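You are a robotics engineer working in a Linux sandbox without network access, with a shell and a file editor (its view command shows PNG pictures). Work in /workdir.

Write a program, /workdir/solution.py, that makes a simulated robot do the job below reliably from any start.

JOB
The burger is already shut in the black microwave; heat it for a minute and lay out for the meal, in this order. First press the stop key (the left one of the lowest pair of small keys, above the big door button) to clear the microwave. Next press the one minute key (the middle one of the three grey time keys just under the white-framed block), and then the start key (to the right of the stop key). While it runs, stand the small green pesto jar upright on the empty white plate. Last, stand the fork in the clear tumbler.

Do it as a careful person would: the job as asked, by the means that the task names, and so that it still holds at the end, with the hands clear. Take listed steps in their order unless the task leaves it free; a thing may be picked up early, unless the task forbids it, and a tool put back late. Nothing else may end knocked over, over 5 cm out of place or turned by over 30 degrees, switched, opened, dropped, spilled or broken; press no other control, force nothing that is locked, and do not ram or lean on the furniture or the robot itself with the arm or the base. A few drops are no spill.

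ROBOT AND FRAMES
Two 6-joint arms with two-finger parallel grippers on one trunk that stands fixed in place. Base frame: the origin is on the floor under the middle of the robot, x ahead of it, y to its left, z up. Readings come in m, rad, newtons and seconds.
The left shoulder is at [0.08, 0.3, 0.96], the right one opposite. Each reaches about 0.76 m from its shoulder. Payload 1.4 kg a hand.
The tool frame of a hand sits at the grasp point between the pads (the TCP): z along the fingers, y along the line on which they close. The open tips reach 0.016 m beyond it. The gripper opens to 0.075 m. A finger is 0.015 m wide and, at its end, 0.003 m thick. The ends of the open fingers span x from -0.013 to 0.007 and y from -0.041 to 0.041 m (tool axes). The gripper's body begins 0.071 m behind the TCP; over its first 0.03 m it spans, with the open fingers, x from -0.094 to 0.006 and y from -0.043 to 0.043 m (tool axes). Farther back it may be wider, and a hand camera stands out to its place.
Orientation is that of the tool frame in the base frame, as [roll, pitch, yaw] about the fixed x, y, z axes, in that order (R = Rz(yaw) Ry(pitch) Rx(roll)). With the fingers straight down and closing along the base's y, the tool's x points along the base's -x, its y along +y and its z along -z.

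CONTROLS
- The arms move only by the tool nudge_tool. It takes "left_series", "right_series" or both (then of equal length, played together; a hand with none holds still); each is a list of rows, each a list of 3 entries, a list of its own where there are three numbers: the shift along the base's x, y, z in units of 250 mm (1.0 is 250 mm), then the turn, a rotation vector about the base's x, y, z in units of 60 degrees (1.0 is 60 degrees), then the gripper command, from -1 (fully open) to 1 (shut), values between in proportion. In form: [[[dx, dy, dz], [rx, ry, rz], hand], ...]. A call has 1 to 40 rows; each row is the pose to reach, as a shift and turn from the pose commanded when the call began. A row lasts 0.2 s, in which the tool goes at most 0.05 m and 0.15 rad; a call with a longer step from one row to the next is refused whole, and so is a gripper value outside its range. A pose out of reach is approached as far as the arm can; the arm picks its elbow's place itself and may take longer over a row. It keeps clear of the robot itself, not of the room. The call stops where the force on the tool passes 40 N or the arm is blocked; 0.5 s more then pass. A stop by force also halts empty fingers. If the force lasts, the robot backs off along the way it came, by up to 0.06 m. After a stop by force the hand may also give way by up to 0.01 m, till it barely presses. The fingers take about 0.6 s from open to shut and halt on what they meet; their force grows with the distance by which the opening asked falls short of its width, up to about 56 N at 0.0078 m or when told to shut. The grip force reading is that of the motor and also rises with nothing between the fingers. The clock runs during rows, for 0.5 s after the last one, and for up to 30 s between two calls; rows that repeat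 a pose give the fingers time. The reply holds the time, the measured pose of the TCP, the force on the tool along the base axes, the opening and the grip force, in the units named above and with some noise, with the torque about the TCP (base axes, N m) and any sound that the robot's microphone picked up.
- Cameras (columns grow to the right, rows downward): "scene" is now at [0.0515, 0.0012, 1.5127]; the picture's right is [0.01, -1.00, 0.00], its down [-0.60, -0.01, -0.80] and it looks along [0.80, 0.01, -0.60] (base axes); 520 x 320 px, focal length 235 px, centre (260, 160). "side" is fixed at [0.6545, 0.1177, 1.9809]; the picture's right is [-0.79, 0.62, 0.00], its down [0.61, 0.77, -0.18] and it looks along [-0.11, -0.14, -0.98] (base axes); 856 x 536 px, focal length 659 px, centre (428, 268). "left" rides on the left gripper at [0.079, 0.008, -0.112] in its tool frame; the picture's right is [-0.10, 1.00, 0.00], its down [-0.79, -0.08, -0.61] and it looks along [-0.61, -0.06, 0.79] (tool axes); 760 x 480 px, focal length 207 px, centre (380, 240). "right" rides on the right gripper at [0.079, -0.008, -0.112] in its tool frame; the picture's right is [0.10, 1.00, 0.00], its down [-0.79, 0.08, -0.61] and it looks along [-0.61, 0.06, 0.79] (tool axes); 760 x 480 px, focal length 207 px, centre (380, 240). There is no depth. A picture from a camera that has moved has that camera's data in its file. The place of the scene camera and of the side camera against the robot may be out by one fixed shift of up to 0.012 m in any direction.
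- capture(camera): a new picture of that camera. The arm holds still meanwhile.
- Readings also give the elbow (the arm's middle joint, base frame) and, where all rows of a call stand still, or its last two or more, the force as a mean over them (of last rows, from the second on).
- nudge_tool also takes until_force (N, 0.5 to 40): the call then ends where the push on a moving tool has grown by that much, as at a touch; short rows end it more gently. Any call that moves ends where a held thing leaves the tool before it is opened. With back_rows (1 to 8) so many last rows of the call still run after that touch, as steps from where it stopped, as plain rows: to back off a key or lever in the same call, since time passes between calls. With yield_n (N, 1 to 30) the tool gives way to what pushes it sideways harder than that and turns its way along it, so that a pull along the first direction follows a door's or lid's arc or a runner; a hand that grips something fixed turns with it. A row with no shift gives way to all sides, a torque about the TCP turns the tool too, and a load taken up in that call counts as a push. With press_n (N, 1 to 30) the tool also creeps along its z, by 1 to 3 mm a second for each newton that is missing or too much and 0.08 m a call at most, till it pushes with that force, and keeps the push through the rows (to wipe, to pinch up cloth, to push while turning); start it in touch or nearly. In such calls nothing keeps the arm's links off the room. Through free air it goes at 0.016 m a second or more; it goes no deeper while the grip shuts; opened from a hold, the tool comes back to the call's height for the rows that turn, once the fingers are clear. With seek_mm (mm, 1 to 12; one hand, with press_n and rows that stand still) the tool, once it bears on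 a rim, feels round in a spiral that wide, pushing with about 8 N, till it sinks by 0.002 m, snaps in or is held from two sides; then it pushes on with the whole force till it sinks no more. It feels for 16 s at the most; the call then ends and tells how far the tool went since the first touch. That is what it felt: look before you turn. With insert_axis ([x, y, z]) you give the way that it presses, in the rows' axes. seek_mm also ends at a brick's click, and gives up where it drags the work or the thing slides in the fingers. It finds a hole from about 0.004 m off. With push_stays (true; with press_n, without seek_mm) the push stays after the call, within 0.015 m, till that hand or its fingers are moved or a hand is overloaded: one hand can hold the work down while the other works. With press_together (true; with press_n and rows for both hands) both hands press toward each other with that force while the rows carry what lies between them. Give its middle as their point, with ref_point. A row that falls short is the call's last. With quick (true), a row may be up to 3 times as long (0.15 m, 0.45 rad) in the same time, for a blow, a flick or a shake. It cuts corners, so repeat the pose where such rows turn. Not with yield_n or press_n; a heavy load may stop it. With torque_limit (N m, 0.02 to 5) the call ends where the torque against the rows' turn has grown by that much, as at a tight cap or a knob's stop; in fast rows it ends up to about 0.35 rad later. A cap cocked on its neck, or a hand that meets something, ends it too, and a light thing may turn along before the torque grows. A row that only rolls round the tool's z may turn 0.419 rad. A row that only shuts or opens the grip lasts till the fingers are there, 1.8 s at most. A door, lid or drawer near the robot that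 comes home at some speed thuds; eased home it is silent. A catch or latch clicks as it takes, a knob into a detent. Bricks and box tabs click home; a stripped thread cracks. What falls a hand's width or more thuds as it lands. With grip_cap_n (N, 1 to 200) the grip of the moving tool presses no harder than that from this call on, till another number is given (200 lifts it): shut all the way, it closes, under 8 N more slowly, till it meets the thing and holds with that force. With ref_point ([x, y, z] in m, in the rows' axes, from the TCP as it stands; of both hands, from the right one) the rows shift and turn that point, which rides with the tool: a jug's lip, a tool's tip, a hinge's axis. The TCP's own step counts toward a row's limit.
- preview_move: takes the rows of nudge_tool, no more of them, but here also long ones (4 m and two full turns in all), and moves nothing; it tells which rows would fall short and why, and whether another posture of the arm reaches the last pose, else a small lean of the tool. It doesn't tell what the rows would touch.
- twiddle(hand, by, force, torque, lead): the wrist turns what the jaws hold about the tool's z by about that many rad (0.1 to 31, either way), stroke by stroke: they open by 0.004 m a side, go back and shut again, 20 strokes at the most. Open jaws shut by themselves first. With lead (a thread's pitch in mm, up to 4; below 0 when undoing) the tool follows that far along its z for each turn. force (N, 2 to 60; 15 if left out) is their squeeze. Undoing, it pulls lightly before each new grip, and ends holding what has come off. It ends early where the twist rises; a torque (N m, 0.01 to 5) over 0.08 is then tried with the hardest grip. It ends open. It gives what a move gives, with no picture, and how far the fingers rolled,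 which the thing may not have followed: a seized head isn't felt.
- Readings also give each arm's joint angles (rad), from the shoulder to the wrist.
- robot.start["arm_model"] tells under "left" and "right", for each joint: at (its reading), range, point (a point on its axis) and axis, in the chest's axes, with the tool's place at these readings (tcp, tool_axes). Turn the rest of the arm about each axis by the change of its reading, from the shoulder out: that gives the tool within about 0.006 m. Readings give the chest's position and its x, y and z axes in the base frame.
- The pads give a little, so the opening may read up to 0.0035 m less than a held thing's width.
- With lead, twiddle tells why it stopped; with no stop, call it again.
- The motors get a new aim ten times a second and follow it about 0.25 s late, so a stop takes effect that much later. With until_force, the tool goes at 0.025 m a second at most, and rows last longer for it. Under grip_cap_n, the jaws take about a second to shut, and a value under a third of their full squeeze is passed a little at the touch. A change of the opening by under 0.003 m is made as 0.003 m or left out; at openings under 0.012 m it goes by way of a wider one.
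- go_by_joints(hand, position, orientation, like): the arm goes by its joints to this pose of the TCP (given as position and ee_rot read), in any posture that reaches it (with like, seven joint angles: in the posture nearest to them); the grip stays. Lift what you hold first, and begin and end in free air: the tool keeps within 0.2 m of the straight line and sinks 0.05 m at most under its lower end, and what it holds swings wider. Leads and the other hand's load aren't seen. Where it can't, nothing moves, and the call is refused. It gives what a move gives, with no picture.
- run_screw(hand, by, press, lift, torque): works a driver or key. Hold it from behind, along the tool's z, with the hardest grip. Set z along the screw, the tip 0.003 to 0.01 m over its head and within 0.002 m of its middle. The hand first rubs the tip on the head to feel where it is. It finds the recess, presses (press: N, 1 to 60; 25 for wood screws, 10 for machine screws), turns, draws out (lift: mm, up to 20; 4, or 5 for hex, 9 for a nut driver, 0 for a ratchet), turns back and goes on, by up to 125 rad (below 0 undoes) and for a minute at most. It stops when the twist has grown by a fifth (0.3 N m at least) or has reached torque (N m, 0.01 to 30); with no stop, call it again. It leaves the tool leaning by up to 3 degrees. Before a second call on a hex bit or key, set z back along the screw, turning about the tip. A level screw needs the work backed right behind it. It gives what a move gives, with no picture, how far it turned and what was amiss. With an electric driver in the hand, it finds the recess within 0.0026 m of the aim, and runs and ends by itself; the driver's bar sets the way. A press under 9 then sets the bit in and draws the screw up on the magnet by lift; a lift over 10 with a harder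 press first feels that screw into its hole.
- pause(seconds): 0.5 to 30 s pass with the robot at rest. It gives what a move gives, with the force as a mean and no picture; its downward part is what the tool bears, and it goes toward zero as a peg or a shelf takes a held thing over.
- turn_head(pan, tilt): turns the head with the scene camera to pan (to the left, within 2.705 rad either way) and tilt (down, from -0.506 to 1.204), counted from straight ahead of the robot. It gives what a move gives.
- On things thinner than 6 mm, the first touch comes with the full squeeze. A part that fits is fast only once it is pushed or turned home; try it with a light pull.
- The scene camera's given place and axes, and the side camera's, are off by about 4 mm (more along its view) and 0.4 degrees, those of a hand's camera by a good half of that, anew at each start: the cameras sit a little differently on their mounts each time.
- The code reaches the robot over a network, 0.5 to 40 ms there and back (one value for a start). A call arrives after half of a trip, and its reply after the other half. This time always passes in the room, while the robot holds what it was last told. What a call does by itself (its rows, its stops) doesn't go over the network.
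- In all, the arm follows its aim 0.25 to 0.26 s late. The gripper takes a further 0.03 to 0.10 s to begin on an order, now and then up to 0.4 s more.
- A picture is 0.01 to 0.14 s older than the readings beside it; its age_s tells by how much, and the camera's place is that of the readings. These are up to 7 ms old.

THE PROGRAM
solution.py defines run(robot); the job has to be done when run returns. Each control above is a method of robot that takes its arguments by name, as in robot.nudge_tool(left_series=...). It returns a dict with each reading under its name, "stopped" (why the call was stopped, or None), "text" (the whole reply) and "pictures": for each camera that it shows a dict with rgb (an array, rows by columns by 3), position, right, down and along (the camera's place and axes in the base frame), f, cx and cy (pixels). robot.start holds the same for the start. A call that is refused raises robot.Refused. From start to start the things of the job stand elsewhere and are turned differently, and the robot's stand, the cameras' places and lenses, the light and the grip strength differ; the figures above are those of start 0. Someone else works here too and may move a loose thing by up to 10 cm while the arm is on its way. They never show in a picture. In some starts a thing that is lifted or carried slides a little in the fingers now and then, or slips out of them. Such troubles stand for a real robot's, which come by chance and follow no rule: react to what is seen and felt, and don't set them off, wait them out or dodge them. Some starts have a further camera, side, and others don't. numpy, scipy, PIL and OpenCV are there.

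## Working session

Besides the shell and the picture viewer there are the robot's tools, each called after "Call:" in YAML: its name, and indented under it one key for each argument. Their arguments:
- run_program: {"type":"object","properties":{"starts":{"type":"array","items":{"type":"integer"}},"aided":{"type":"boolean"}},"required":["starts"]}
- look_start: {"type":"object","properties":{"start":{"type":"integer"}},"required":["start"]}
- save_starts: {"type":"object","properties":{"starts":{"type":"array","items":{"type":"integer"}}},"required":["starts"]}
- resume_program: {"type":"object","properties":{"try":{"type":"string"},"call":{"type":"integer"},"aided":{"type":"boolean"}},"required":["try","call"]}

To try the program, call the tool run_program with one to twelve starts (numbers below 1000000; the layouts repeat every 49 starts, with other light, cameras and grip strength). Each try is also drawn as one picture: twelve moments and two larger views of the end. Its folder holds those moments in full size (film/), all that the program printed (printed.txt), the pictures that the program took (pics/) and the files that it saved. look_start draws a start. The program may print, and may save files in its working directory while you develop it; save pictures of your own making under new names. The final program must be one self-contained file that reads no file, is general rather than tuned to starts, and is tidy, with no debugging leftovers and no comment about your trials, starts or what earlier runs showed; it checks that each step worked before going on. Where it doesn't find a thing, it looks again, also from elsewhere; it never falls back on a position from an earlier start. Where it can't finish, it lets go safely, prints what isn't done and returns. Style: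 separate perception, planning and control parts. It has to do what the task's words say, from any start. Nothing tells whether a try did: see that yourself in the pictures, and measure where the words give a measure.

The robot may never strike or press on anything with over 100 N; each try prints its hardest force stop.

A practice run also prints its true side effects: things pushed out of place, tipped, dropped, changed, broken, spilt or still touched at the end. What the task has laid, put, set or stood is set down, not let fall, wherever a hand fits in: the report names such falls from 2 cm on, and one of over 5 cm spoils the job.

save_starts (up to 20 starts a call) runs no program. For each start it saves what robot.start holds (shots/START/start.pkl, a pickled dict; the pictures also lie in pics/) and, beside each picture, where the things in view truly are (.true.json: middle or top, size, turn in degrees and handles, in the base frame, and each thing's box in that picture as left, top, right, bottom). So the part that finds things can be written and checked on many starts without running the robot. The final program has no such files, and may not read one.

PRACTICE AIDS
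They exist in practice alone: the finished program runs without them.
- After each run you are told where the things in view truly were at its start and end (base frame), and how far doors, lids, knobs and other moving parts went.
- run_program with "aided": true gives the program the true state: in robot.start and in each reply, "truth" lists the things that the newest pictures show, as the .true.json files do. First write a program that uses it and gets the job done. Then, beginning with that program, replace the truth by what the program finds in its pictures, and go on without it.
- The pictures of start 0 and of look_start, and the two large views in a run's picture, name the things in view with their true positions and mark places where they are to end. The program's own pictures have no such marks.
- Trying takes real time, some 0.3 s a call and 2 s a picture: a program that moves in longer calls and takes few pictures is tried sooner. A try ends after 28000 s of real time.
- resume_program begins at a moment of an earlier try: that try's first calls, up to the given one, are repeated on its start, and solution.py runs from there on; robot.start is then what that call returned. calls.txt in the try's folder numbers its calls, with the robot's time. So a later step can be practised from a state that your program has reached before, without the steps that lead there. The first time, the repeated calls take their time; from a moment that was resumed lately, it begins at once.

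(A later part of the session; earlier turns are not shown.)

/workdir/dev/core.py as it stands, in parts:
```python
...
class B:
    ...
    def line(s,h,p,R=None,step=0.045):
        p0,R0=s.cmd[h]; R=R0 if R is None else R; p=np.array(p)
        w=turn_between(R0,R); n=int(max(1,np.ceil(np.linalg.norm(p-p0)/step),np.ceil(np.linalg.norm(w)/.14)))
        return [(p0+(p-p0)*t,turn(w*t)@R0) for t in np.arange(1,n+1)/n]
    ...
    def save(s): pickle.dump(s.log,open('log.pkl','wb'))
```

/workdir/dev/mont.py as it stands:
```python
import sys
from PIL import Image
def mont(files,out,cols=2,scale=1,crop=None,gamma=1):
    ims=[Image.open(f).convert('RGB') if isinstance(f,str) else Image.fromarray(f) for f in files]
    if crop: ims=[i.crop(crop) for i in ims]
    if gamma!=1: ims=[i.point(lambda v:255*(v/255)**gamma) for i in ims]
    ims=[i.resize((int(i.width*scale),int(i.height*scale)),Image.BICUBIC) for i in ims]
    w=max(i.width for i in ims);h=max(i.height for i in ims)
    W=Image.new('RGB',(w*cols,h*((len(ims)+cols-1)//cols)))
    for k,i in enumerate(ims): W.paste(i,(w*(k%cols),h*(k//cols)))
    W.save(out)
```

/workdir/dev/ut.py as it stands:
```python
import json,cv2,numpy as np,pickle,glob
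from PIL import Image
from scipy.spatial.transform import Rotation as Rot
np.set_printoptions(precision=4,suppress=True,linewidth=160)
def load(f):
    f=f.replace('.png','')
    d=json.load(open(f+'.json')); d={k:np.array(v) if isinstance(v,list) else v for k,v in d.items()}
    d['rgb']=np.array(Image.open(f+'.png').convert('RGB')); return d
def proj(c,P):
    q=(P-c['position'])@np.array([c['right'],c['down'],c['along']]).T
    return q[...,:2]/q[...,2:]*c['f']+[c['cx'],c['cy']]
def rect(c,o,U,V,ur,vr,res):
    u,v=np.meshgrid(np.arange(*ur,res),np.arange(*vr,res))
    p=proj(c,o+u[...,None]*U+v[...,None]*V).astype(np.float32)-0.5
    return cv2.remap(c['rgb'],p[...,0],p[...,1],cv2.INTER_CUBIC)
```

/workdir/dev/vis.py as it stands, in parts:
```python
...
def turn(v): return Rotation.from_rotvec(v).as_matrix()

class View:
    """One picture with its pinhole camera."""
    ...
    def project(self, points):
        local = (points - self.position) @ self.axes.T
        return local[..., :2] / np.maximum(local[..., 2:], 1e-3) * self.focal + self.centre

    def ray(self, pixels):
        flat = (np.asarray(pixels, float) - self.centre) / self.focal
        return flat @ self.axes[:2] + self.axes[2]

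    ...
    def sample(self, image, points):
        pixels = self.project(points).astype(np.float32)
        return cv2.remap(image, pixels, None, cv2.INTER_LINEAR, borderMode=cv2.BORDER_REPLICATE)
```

View /workdir/m1.png

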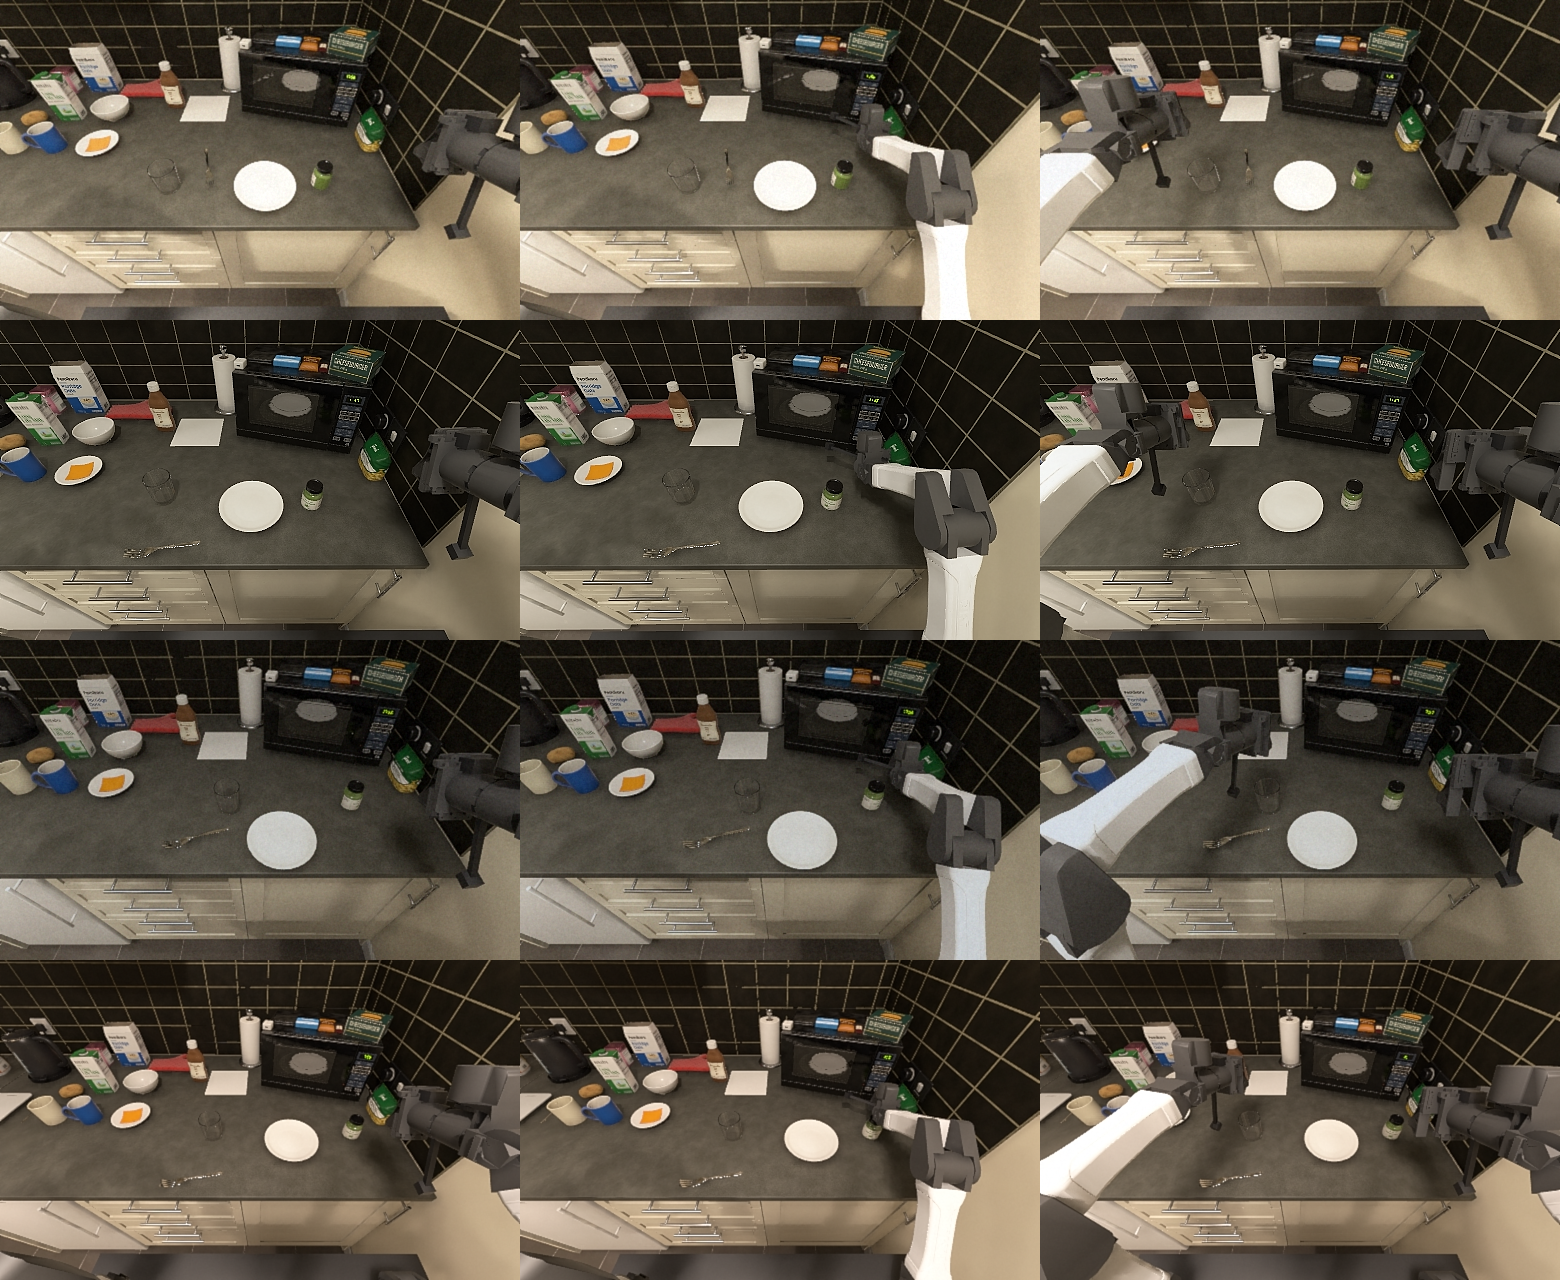

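```bash
cd /workdir/dev; rm ../m1.png; cat > panel.py <<'E'
from vis import *
from dataclasses import dataclass
# The microwave's panel as boxes (left, top, right, bottom, shade), in mm from the one minute key.
PANEL_BOXES = [
    (-32,-97,32,-69,70),(-24,-92,24,-74,25),(-32,-63,32,-47,70),
    (-32,-43,32,-11,180),(-30.5,-41.5,30.5,-12.5,35),(-31,-27.7,31,-26.3,150),
    (-32,-8,32,23,70),(-32,26,32,57,70),
    (-32.5,62,-8.5,78,150),(-31.2,63.3,-9.8,76.7,50),(7,61,31,77,150),(8.3,62.3,29.7,75.7,50)]
PANEL_SPAN = (-40, -106, 40, 98)
PANEL_PATCHES = [(u, v) for u in (-20, 20) for v in (-88, -68, -46, -27, -8, 24, 52, 72)]

@dataclass
class Panel:
    origin: np.ndarray
    axes: np.ndarray
    score: float = 0.0
    def point(self, u, v, depth=0.0):
        return self.origin + np.stack(np.broadcast_arrays(u, v, depth), -1) @ self.axes / 1000

def upright_panel(origin, yaw):
    c, s = np.cos(yaw), np.sin(yaw)
    return Panel(origin, np.array([[s, -c, 0], [0, 0, -1], [c, s, 0]]))

def panel_grid(step, pad=0):
    left, top, right, bottom = PANEL_SPAN
    return np.meshgrid(np.arange(left - pad, right + pad + 1e-6, step), np.arange(top - pad, bottom + pad + 1e-6, step))

def even_contrast(image, fine, coarse):
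    detail = cv2.GaussianBlur(image, (0, 0), fine) - cv2.GaussianBlur(image, (0, 0), coarse)
    return detail / np.sqrt(cv2.GaussianBlur(detail ** 2, (0, 0), 2 * coarse) + 9)

def panel_drawing(step):
    u, v = panel_grid(step)
    drawing = np.full(u.shape, 20, np.float32)
    for left, top, right, bottom, shade in PANEL_BOXES:
        inside = np.clip(np.minimum(u - left, right - u) / step + 0.5, 0, 1) * np.clip(np.minimum(v - top, bottom - v) / step + 0.5, 0, 1)
        drawing += (shade - drawing) * inside
    return drawing

def peak(scores):
    row, column = np.unravel_index(scores.argmax(), scores.shape)
    place = np.array([column, row], float)
    if 0 < row < scores.shape[0] - 1 and 0 < column < scores.shape[1] - 1:
        for axis, (a, b, c) in enumerate((scores[row, column - 1:column + 2], scores[row - 1:row + 2, column])):
            place[axis] += (a - c) / (2 * (a - 2 * b + c) - 1e-9)
    return place, float(scores[row, column])

def search_panel(view, guesses, pad, step=2.0):
    drawing = even_contrast(panel_drawing(step), 1, 4)
    grey = cv2.GaussianBlur(view.grey, (0, 0), 0.6)
    found = []
    for guess in guesses:
        face = even_contrast(view.sample(grey, guess.point(*panel_grid(step, pad))), 1, 4)
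        place, score = peak(cv2.matchTemplate(face, drawing, cv2.TM_CCOEFF_NORMED))
        found.append(Panel(guess.point(*(place * step - pad)), guess.axes, score))
    return max(found, key=lambda panel: panel.score)

def refine_panel(view, panel, step=0.5):
    drawing = even_contrast(panel_drawing(step), 2, 10)
    half = int(16 / step)
    for pad in (6, 3, 2):
        face = even_contrast(view.sample(view.grey, panel.point(*panel_grid(step, pad))), 1.5, 10)
        slack = int(pad / step)
        places, pixels, scores = [], [], []
        for u, v in PANEL_PATCHES:
            x, y = int((u - PANEL_SPAN[0]) / step), int((v - PANEL_SPAN[1]) / step)
            place, score = peak(cv2.matchTemplate(face[y - half:y + half + 2 * slack, x - half:x + half + 2 * slack],
                                                  drawing[y - half:y + half, x - half:x + half], cv2.TM_CCOEFF_NORMED))
            places.append((u, v))
            pixels.append(view.project(panel.point(*(place * step - pad + (u, v)))))
            scores.append(score)
        places, pixels = np.array(places).T, np.array(pixels)
        weights = np.clip(np.array(scores) - 0.35, 0, 0.4) / 0.4
        def moved(x):
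            return Panel(panel.origin + x[:3] / 1000, panel.axes @ turn(x[3:] / 100).T)
        def misfit(x):
            errors = (view.project(moved(x).point(*places)) - pixels) * weights[:, None]
            return np.r_[errors.ravel(), 0.01 * x]
        fit = least_squares(misfit, np.zeros(6), loss="cauchy", f_scale=0.7, x_scale=1.0)
        panel = moved(fit.x)
        close = np.linalg.norm(view.project(panel.point(*places)) - pixels, axis=1) < 1.5
        panel.score = float(np.mean(weights * close))
    return panel
E
cat > t_panel.py <<'E'
from ut import *
from panel import *
import time
acc=[]
o=np.array([0.796,-0.308,1.046])
for r,x in [('005',x) for x in ['015','055','068','073','087','092','105','108']]+[('004',x) for x in ['024','027','040','051','054']]:
    v=View(load(f'../runs/{r}_start0/pics/{x}_right')); t=time.time()
    p=search_panel(v,[upright_panel(o,np.radians(-16.2))],20); s0=p.score
    p=refine_panel(v,p); p=refine_panel(v,p)
    print(x,'%.2f %.2f'%(s0,p.score),(p.origin-o)*1000,np.degrees(Rot.from_matrix(p.axes.T@upright_panel(o,np.radians(-16.2)).axes).as_rotvec()).round(1),'%.2f'%(time.time()-t))
    U,V=np.meshgrid(np.arange(-45+.2,45,.4),np.arange(-110+.2,105,.4))
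    acc.append(v.sample(v.rgb,p.point(U,V)))
M=np.median(acc,0).astype(np.uint8); np.save('panelmean.npy',M)
big=cv2.resize((255*(M/255)**0.6).astype(np.uint8),None,fx=2,fy=2,interpolation=cv2.INTER_CUBIC)
for v in range(-110,105,10):
    y=int((v+110)*5); cv2.line(big,(0,y),(40,y),(255,255,0)); cv2.putText(big,str(v),(0,y-2),0,.4,(255,255,0))
for u in range(-40,45,10):
    x=int((u+45)*5); cv2.line(big,(x,0),(x,40),(255,255,0)); cv2.putText(big,str(u),(x+2,12),0,.4,(255,255,0))
Image.fromarray(big).save('../m1.png')
g=M.mean(2)
def edges(p,o0):
    d=np.gradient(cv2.GaussianBlur(p[None].astype(np.float32),(0,0),.8)[0]); out=[]
    for i in range(1,len(d)-1):
        if abs(d[i])>2.5 and abs(d[i])>=abs(d[i-1]) and abs(d[i])>abs(d[i+1]): out.append('%.1f%s'%((i+.5)*.4+o0,'+' if d[i]>0 else '-'))
    return ' '.join(out)
col=lambda a,b:g[:,int((a+45)/.4):int((b+45)/.4)].mean(1)
row=lambda a,b:g[int((a+110)/.4):int((b+110)/.4)].mean(0)
print('v@-27',edges(col(-29,-25),-110)); print('v@-20',edges(col(-22,-14),-110)); print('v@20',edges(col(14,24),-110))
for v in (-95,-75,-50,-40,-5,20,29,55,65): print('u@',v,edges(row(v-1,v+1),-45))
E
python3 t_panel.py
```

```text
015 0.51 0.78 [ 2.2693 -0.083  -2.9247] [-2.7  0.8 -2.4] 0.54
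055 0.52 0.64 [ 2.6301  3.5687 -1.8863] [-2.8  0.6 -2.3] 0.72
068 0.54 0.72 [ 2.3759  7.3627 -0.666 ] [-2.7  0.6 -2. ] 0.64
073 0.50 0.76 [ 2.1228  0.9593 -3.001 ] [-2.7  0.7 -2.3] 0.57
087 0.51 0.67 [ 2.6589  3.9858 -1.0111] [-2.8  0.5 -2.2] 0.71
092 0.43 0.57 [ 4.309   2.9266 -4.3356] [-2.6  0.9 -1.9] 0.55
105 0.42 0.58 [ 4.01    3.2165 -3.1552] [-2.4  1.  -1.7] 0.54
108 0.41 0.55 [ 4.135   3.5256 -3.4044] [-2.4  1.  -1.7] 0.55
024 0.61 0.88 [-2.6528 -0.1135 -1.1044] [-1.8 -0.  -2.2] 0.59
027 0.55 0.75 [-2.2086  1.3494 -0.3574] [-1.8 -0.  -2.1] 0.62
040 0.47 0.57 [-1.0162 -2.7323 -3.7327] [-2.5 -1.9 -3.1] 0.60
051 0.54 0.89 [ 2.7733 -1.9251 -3.0515] [-2.2  0.6 -2.6] 0.54
054 0.47 0.72 [ 2.9723 -0.2329 -2.6464] [-2.2  0.6 -2.7] 0.57
v@-27 -97.4+ -69.8- -62.6+ -61.4- -47.0- -41.8+ -40.2- -36.6+ -34.6- -33.0- -27.4+ -25.8- -24.2+ -23.4- -18.6+ -15.4- -13.4+ -11.8- -8.2+ -7.0- -3.4+ -1.8- 0.6- 6.2- 7.0+ 8.2- 21.8- 26.6+ 27.8- 35.0+ 36.2- 41.8+ 47.4+ 51.0- 56.2- 62.2+ 63.8- 69.4+ 71.0- 75.8+ 77.4- 97.4+ 99.0-
v@-20 -97.0+ -92.6- -73.8+ -69.8- -62.6+ -61.4- -58.2+ -55.4- -54.2+ -51.4- -47.0- -41.8+ -40.2- -36.6+ -35.0- -33.0- -27.4+ -25.8- -24.2+ -22.6+ -19.4- -18.2+ -15.0- -13.4+ -11.8- -8.2+ -7.0- -2.2+ 0.6- 6.2- 7.4+ 8.2- 21.8- 26.6+ 27.8- 30.2+ 31.4- 34.6+ 35.8- 37.4+ 39.4- 41.8+ 47.4+ 51.0- 56.6- 62.2+ 63.8- 65.4+ 67.4- 68.6- 69.8+ 71.0- 71.8+ 74.2- 75.8+ 77.4- 97.4+ 99.0-
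v@20 -97.4+ -92.2- -88.2+ -84.2- -83.0+ -79.8- -73.8+ -69.4- -62.6+ -61.4- -58.2+ -55.4- -54.2+ -51.4- -47.0- -41.4+ -39.8- -38.2+ -37.0- -35.0- -34.2+ -32.2+ -31.0- -27.4+ -25.8- -23.8+ -22.2+ -19.0- -17.8+ -15.0- -13.0+ -11.4- -7.8+ -3.0+ 1.0- 6.2- 7.4+ 21.8- 26.6+ 30.2+ 35.8- 37.8+ 39.4- 47.4+ 51.0- 56.6- 61.8+ 63.4- 68.2- 71.4+ 75.0+ 77.0- 81.8+ 83.8- 85.8+ 88.2- 90.2+ 92.2- 97.8+
u@ -95 -44.0- -41.2+ -31.6+ -24.8- -16.8+ 31.6- 40.4+
u@ -75 -44.0- -41.2+ -40.0+ -38.4- -32.0+ -24.4- 24.0+ 31.6-
u@ -50 -44.4- -42.8+ -41.2+ -40.0+ -38.8- -31.6+ -0.4- 0.8+ 32.0-
u@ -40 -44.4- -41.2+ -39.6+ -38.4- -31.6+ -30.0- -8.8- 29.2+ 32.0-
u@ -5 -44.4- -43.2+ -31.6+ -10.0+ 31.6-
u@ 20 -31.6+ 31.6-
u@ 29 -32.4+ -6.4+ -4.4- -1.2- 0.0+ 3.6+ 5.6- 17.2+ 18.8- 31.2-
u@ 55 -32.4+ -1.2- 0.0+ 30.8- 41.6-
u@ 65 -44.4- -32.4+ -30.8- -25.2+ -23.2- -22.4+ -21.2- -20.4+ -15.6- -10.0+ -8.4- 7.2+ 8.8- 13.2+ 14.8- 20.8+ 22.0- 24.8- 29.2+ 31.2- 39.2+
```

View /workdir/m1.png

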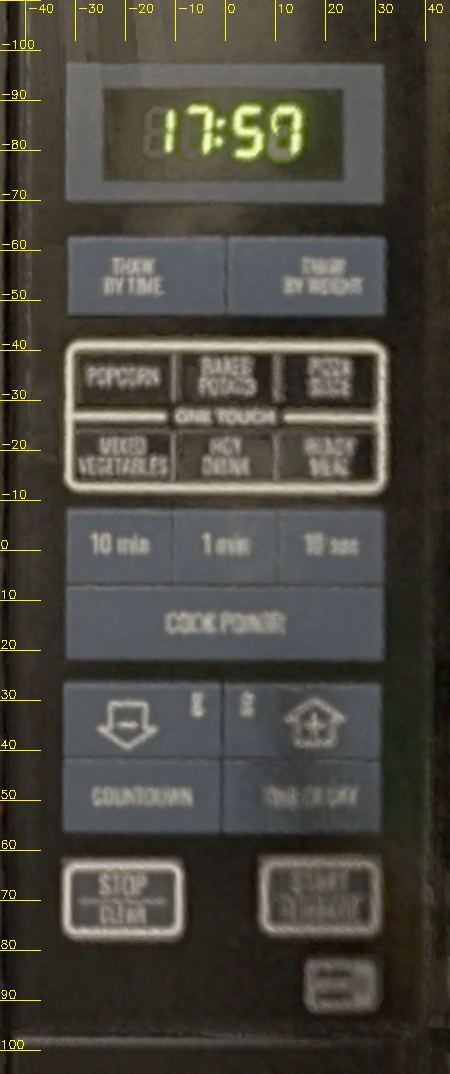

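```bash
cd /workdir/dev
python3 - <<'E'
import re
s=open('panel.py').read()
a=s.index('PANEL_BOXES = ['); b=s.index('PANEL_SPAN')
s=s[:a]+'''PANEL_BOXES = [
    (-31.8, -97.3, 31.6, -69.6, 65), (-24.4, -92.4, 24, -73.8, 28),                      # display
    (-31.6, -62.6, 32, -47, 65), (-24, -58, -12, -51.4, 90), (12, -58, 27, -51.4, 90),   # thaw keys
    (-31.7, -41.7, 32, -11.6, 180), (-30.1, -40.1, 30.4, -13.2, 32),                     # white frame
    (-31, -27.4, 31, -25.8, 150), (-10, -28, 10, -25.2, 100),
    (-27, -36.4, -13, -33, 90), (-5, -38, 6, -31, 75), (16, -38, 25, -31, 75),
    (-28, -22.5, -12, -15, 75), (-5, -22.5, 5, -15, 75), (16, -22.5, 26, -15, 75),
    (-31.6, -8, 31.6, 21.8, 65), (-26.5, -3, -15, 0.8, 100), (-4.5, -3, 5, 0.8, 100),    # time and power keys
    (15.5, -3, 27, 0.8, 100), (-11.5, 12.5, 12, 16.5, 100),
    (-32.4, 26.6, 31, 56.6, 65), (-26.5, 47.4, -6.5, 51, 95), (7.5, 47.4, 26.5, 51, 95),
    (-32.4, 62.2, -8.4, 77.4, 160), (-30.8, 63.8, -10, 75.8, 35), (-25, 65.4, -15.6, 74.2, 75),   # stop
    (7.2, 61.8, 31.2, 77, 160), (8.8, 63.4, 29.5, 75.2, 35), (12, 65, 26, 73.8, 75),              # start
    (16, 81.8, 30.5, 92.2, 85)]
'''+s[b:]
open('panel.py','w').write(s)
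E
python3 t_panel.py | head -13
python3 - <<'E'
from ut import *
from vis import *
from mont import mont
ims=[]
for s in (1,4,18,33):
    L={(e['tag'],e['cam']):e for e in pickle.load(open(f'../runs/006_start{s}/log.pkl','rb'))}
    for key in (('park','right'),('panel min','right'),('jar near','right'),('fork hover','left')):
        e=L[key]; h=key[1]; v=View(e['pic']); p=np.array(e['last'][h+'_position']); R=Rot.from_euler('xyz',e['last'][h+'_ee_rot']).as_matrix(); w=e['last'][h+'_gripper_width']/2
        im=cv2.resize((255*(v.rgb[170:270,300:460]/255)**.6).astype(np.uint8),None,fx=2.4,fy=2.4,interpolation=cv2.INTER_CUBIC)
        for sy in (-1,1):
            for x,z in ((0.007,.016),(0,.016),(0,0)):
                q=(v.project(p+R@[x,sy*w,z])-[300,170]+.5)*2.4-.5
                cv2.circle(im,tuple(np.round(q).astype(int)),1,(255,0,0) if x else (0,255,255),-1)
        ims.append(im)
        if s==1: print(key,R.T@(v.position-p),(v.axes@R).round(3).tolist())
mont(ims,'../m1.png',cols=4)
E
```

```text
015 0.65 0.95 [ 2.1996  0.0517 -2.9033] [-2.6  0.9 -2.7] 0.66
055 0.69 0.84 [ 2.1297  4.2344 -1.9991] [-2.3  0.9 -2.4] 0.51
068 0.66 0.94 [ 2.1786  7.6196 -0.742 ] [-2.5  0.7 -2.1] 0.52
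073 0.63 0.96 [ 2.1321  1.0331 -2.9369] [-2.6  0.8 -2.6] 0.54
087 0.65 0.89 [ 2.5748  4.178  -0.8693] [-2.6  0.6 -2.5] 0.50
092 0.57 0.93 [ 4.4675  2.8337 -4.6382] [-2.7  0.7 -2.3] 0.56
105 0.60 0.90 [ 4.2541  3.0418 -3.38  ] [-2.7  0.6 -2.3] 0.54
108 0.58 0.84 [ 4.3602  3.3899 -3.6355] [-2.7  0.6 -2.4] 0.57
024 0.72 0.95 [-2.2696 -0.0998 -1.0984] [-1.9  0.3 -1.6] 0.54
027 0.63 0.88 [-1.8622  1.3998 -0.2965] [-1.8  0.3 -1.6] 0.59
040 0.61 0.70 [-2.5405 -2.2309 -3.3956] [-2.2 -0.2 -3.8] 0.61
051 0.69 0.95 [ 2.6273 -1.7319 -3.0026] [-2.3  0.6 -2.8] 0.69
054 0.64 0.95 [ 2.9565 -0.1258 -2.6553] [-2.2  0.7 -2.9] 0.74
('park', 'right') [ 0.08   -0.0078 -0.1121] [[0.099, 0.995, 0.0], [-0.787, 0.078, -0.612], [-0.609, 0.06, 0.791]]
('panel min', 'right') [ 0.0796 -0.0081 -0.1123] [[0.099, 0.995, 0.001], [-0.788, 0.079, -0.611], [-0.608, 0.06, 0.791]]
('jar near', 'right') [ 0.0804 -0.0078 -0.1118] [[0.098, 0.995, -0.002], [-0.787, 0.077, -0.612], [-0.609, 0.061, 0.791]]
('fork hover', 'left') [ 0.0798  0.0079 -0.112 ] [[-0.097, 0.995, 0.001], [-0.788, -0.076, -0.611], [-0.608, -0.06, 0.791]]
```

View /workdir/m1.png

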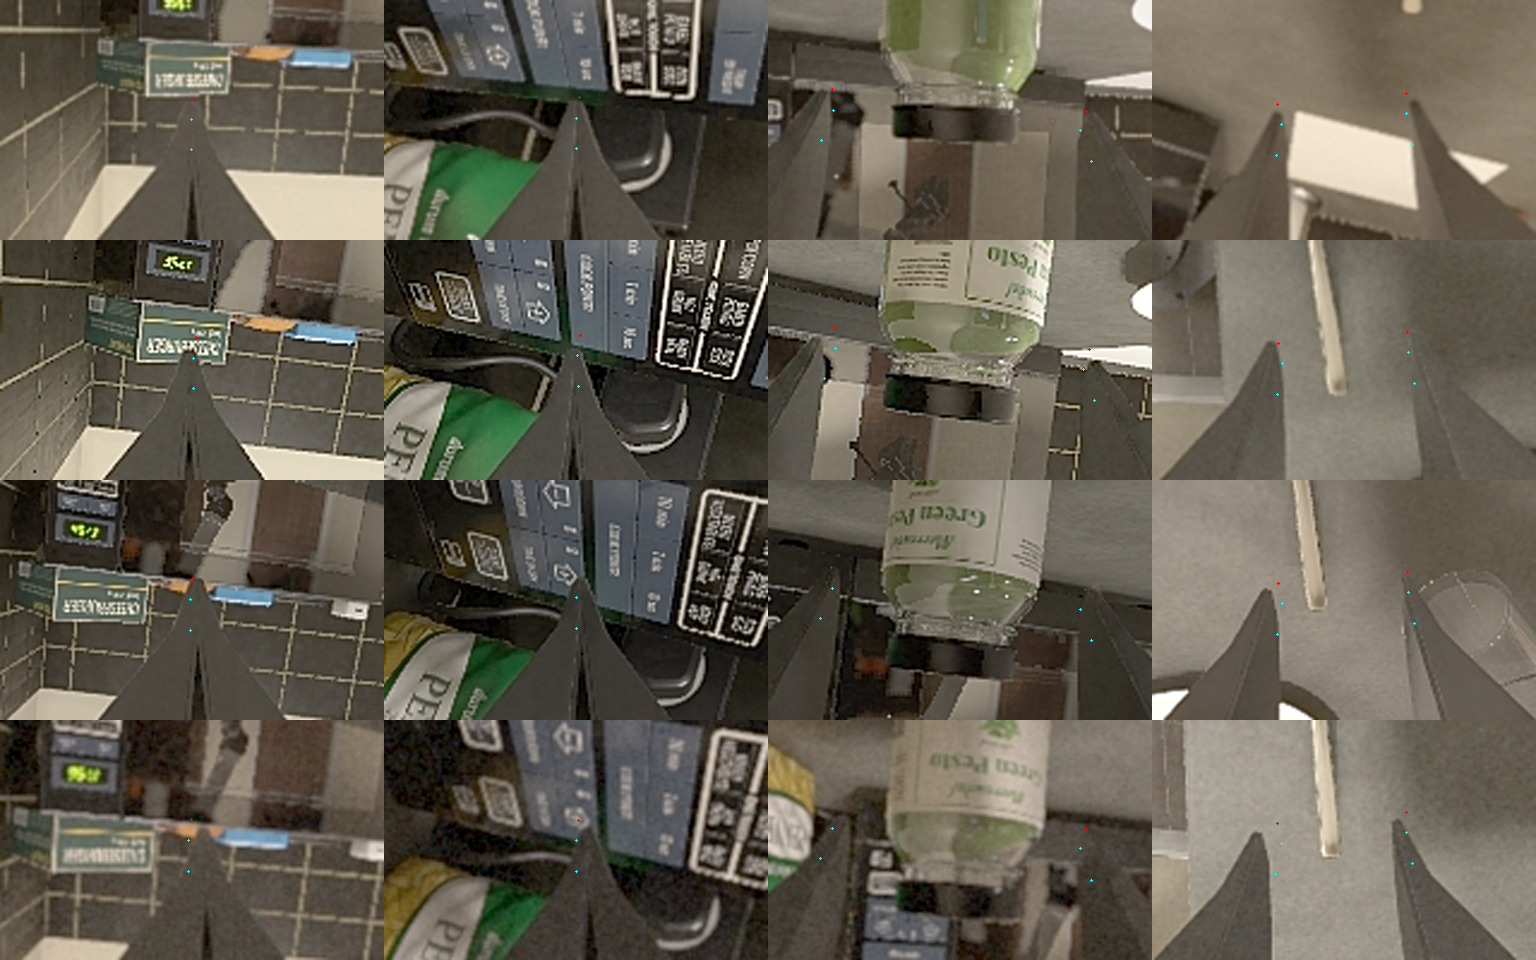

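```bash
cd /workdir/dev
python3 - <<'E'
from ut import *
from vis import *
from mont import mont
res={}
for s in (2,8,10,23,27,36,37,39,43,44,45,47):
  d=pickle.load(open(f'../shots/{s}/start.pkl','rb'))
  for h in ('left','right'):
    v=View(d['pictures'][h]); p=np.array(d[h+'_position']); R=Rot.from_euler('xyz',d[h+'_ee_rot']).as_matrix(); w=d[h+'_gripper_width']/2
    g=cv2.resize(v.grey,None,fx=4,fy=4,interpolation=cv2.INTER_CUBIC)
    for sy in (-1,1):
        q=v.project(p+R@[0.004,sy*w,.016]); x0,y0=int(q[0]),int(q[1])
        dark=v.grey[y0+22:y0+28,x0+sy*6-2:x0+sy*6+2].mean(); bright=v.grey[y0-14:y0-10,x0-8:x0+8].mean()
        m=(g<(dark+bright)/2).astype(np.uint8); sub=m[4*(y0-10):4*(y0+42),4*(x0-45):4*(x0+45)]
        n,lab=cv2.connectedComponents(sub); sub=lab==lab[4*35,4*(45+sy*6)]
        rows=np.where(sub.any(1))[0]; top=rows[0]
        if top==0 or bright-dark<35: continue
        out=[];inn=[]
        for dr in (1,4,8,16,32,48,64,96,128):
            c=np.where(sub[top+dr])[0]; a,b=(c[0]-.5,c[-1]+.5) if sy<0 else (c[-1]+.5,c[0]-.5)
            px=lambda c:np.array([(c+.5)/4-.5+x0-45,(top+dr+.5)/4-.5+y0-10])
            o=R.T@(v.position-p); r=R.T@v.ray(px(a)); P=o+r*(0.004-o[0])/r[0]; out.append([P[2],abs(P[1])-w])
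            r=R.T@v.ray(px(b)); P=o+r*(0.004-o[0])/r[0]; inn.append([P[2],abs(P[1])-w])
        res.setdefault((h,sy),[]).append(np.c_[out,inn]*1000)
np.set_printoptions(precision=1)
for k,v in res.items(): print(k,len(v)); print(np.median(v,0).T)
d=pickle.load(open(f'../shots/8/start.pkl','rb'))
mont([d['pictures'][h]['rgb'] for h in ('left','right')],'../m1.png',cols=2,crop=(290,190,470,290),scale=4,gamma=.7)
E
```

```text
('left', -1) 9
[[ 17.3  16.3  15.   12.4   7.5   2.8  -1.7  -9.9 -17.2]
 [  4.1   4.3   4.5   4.9   5.8   6.6   7.4   9.   12.4]
 [ 16.9  15.8  14.3  11.5   5.7   0.7  -4.1 -12.6 -20.3]
 [  2.1   1.1   0.5  -0.5  -2.7  -5.5  -6.7  -8.8 -11. ]]
('left', 1) 12
[[ 19.   17.8  15.6  11.9   7.1   2.1  -2.5 -11.2 -19.3]
 [  4.4   7.1  11.1  22.   16.9  15.8  14.2  11.3  12.6]
 [ 19.3  18.4  17.   14.3   9.1   4.2  -0.5  -9.1 -17. ]
 [  2.4   0.6   0.3  -0.   -1.2  -2.3  -3.1  -4.6  -5.8]]
('right', -1) 6
[[ 18.6  17.5  16.   13.2   7.8   2.8  -1.9 -10.6 -18.2]
 [ 20.1  21.6  21.7  21.5  21.7  21.5  22.9  21.6  18.8]
 [ 18.9  19.7  18.4  16.   11.5   6.5   2.   -7.  -15. ]
 [ 18.   10.    9.1   1.9   0.2  -1.   -2.7  -3.9  -5.4]]
('right', 1) 12
[[ 17.8  16.8  15.5  12.9   8.    3.3  -1.2  -9.4 -16.8]
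 [  3.1   3.4   3.7   4.1   5.1   5.9   6.8   8.7  11.9]
 [ 17.5  16.3  14.9  12.1   6.7   1.8  -2.9 -11.5 -19.2]
 [  0.9  -0.1  -0.6  -1.7  -3.6  -5.3  -6.4  -8.3  -9.9]]
```

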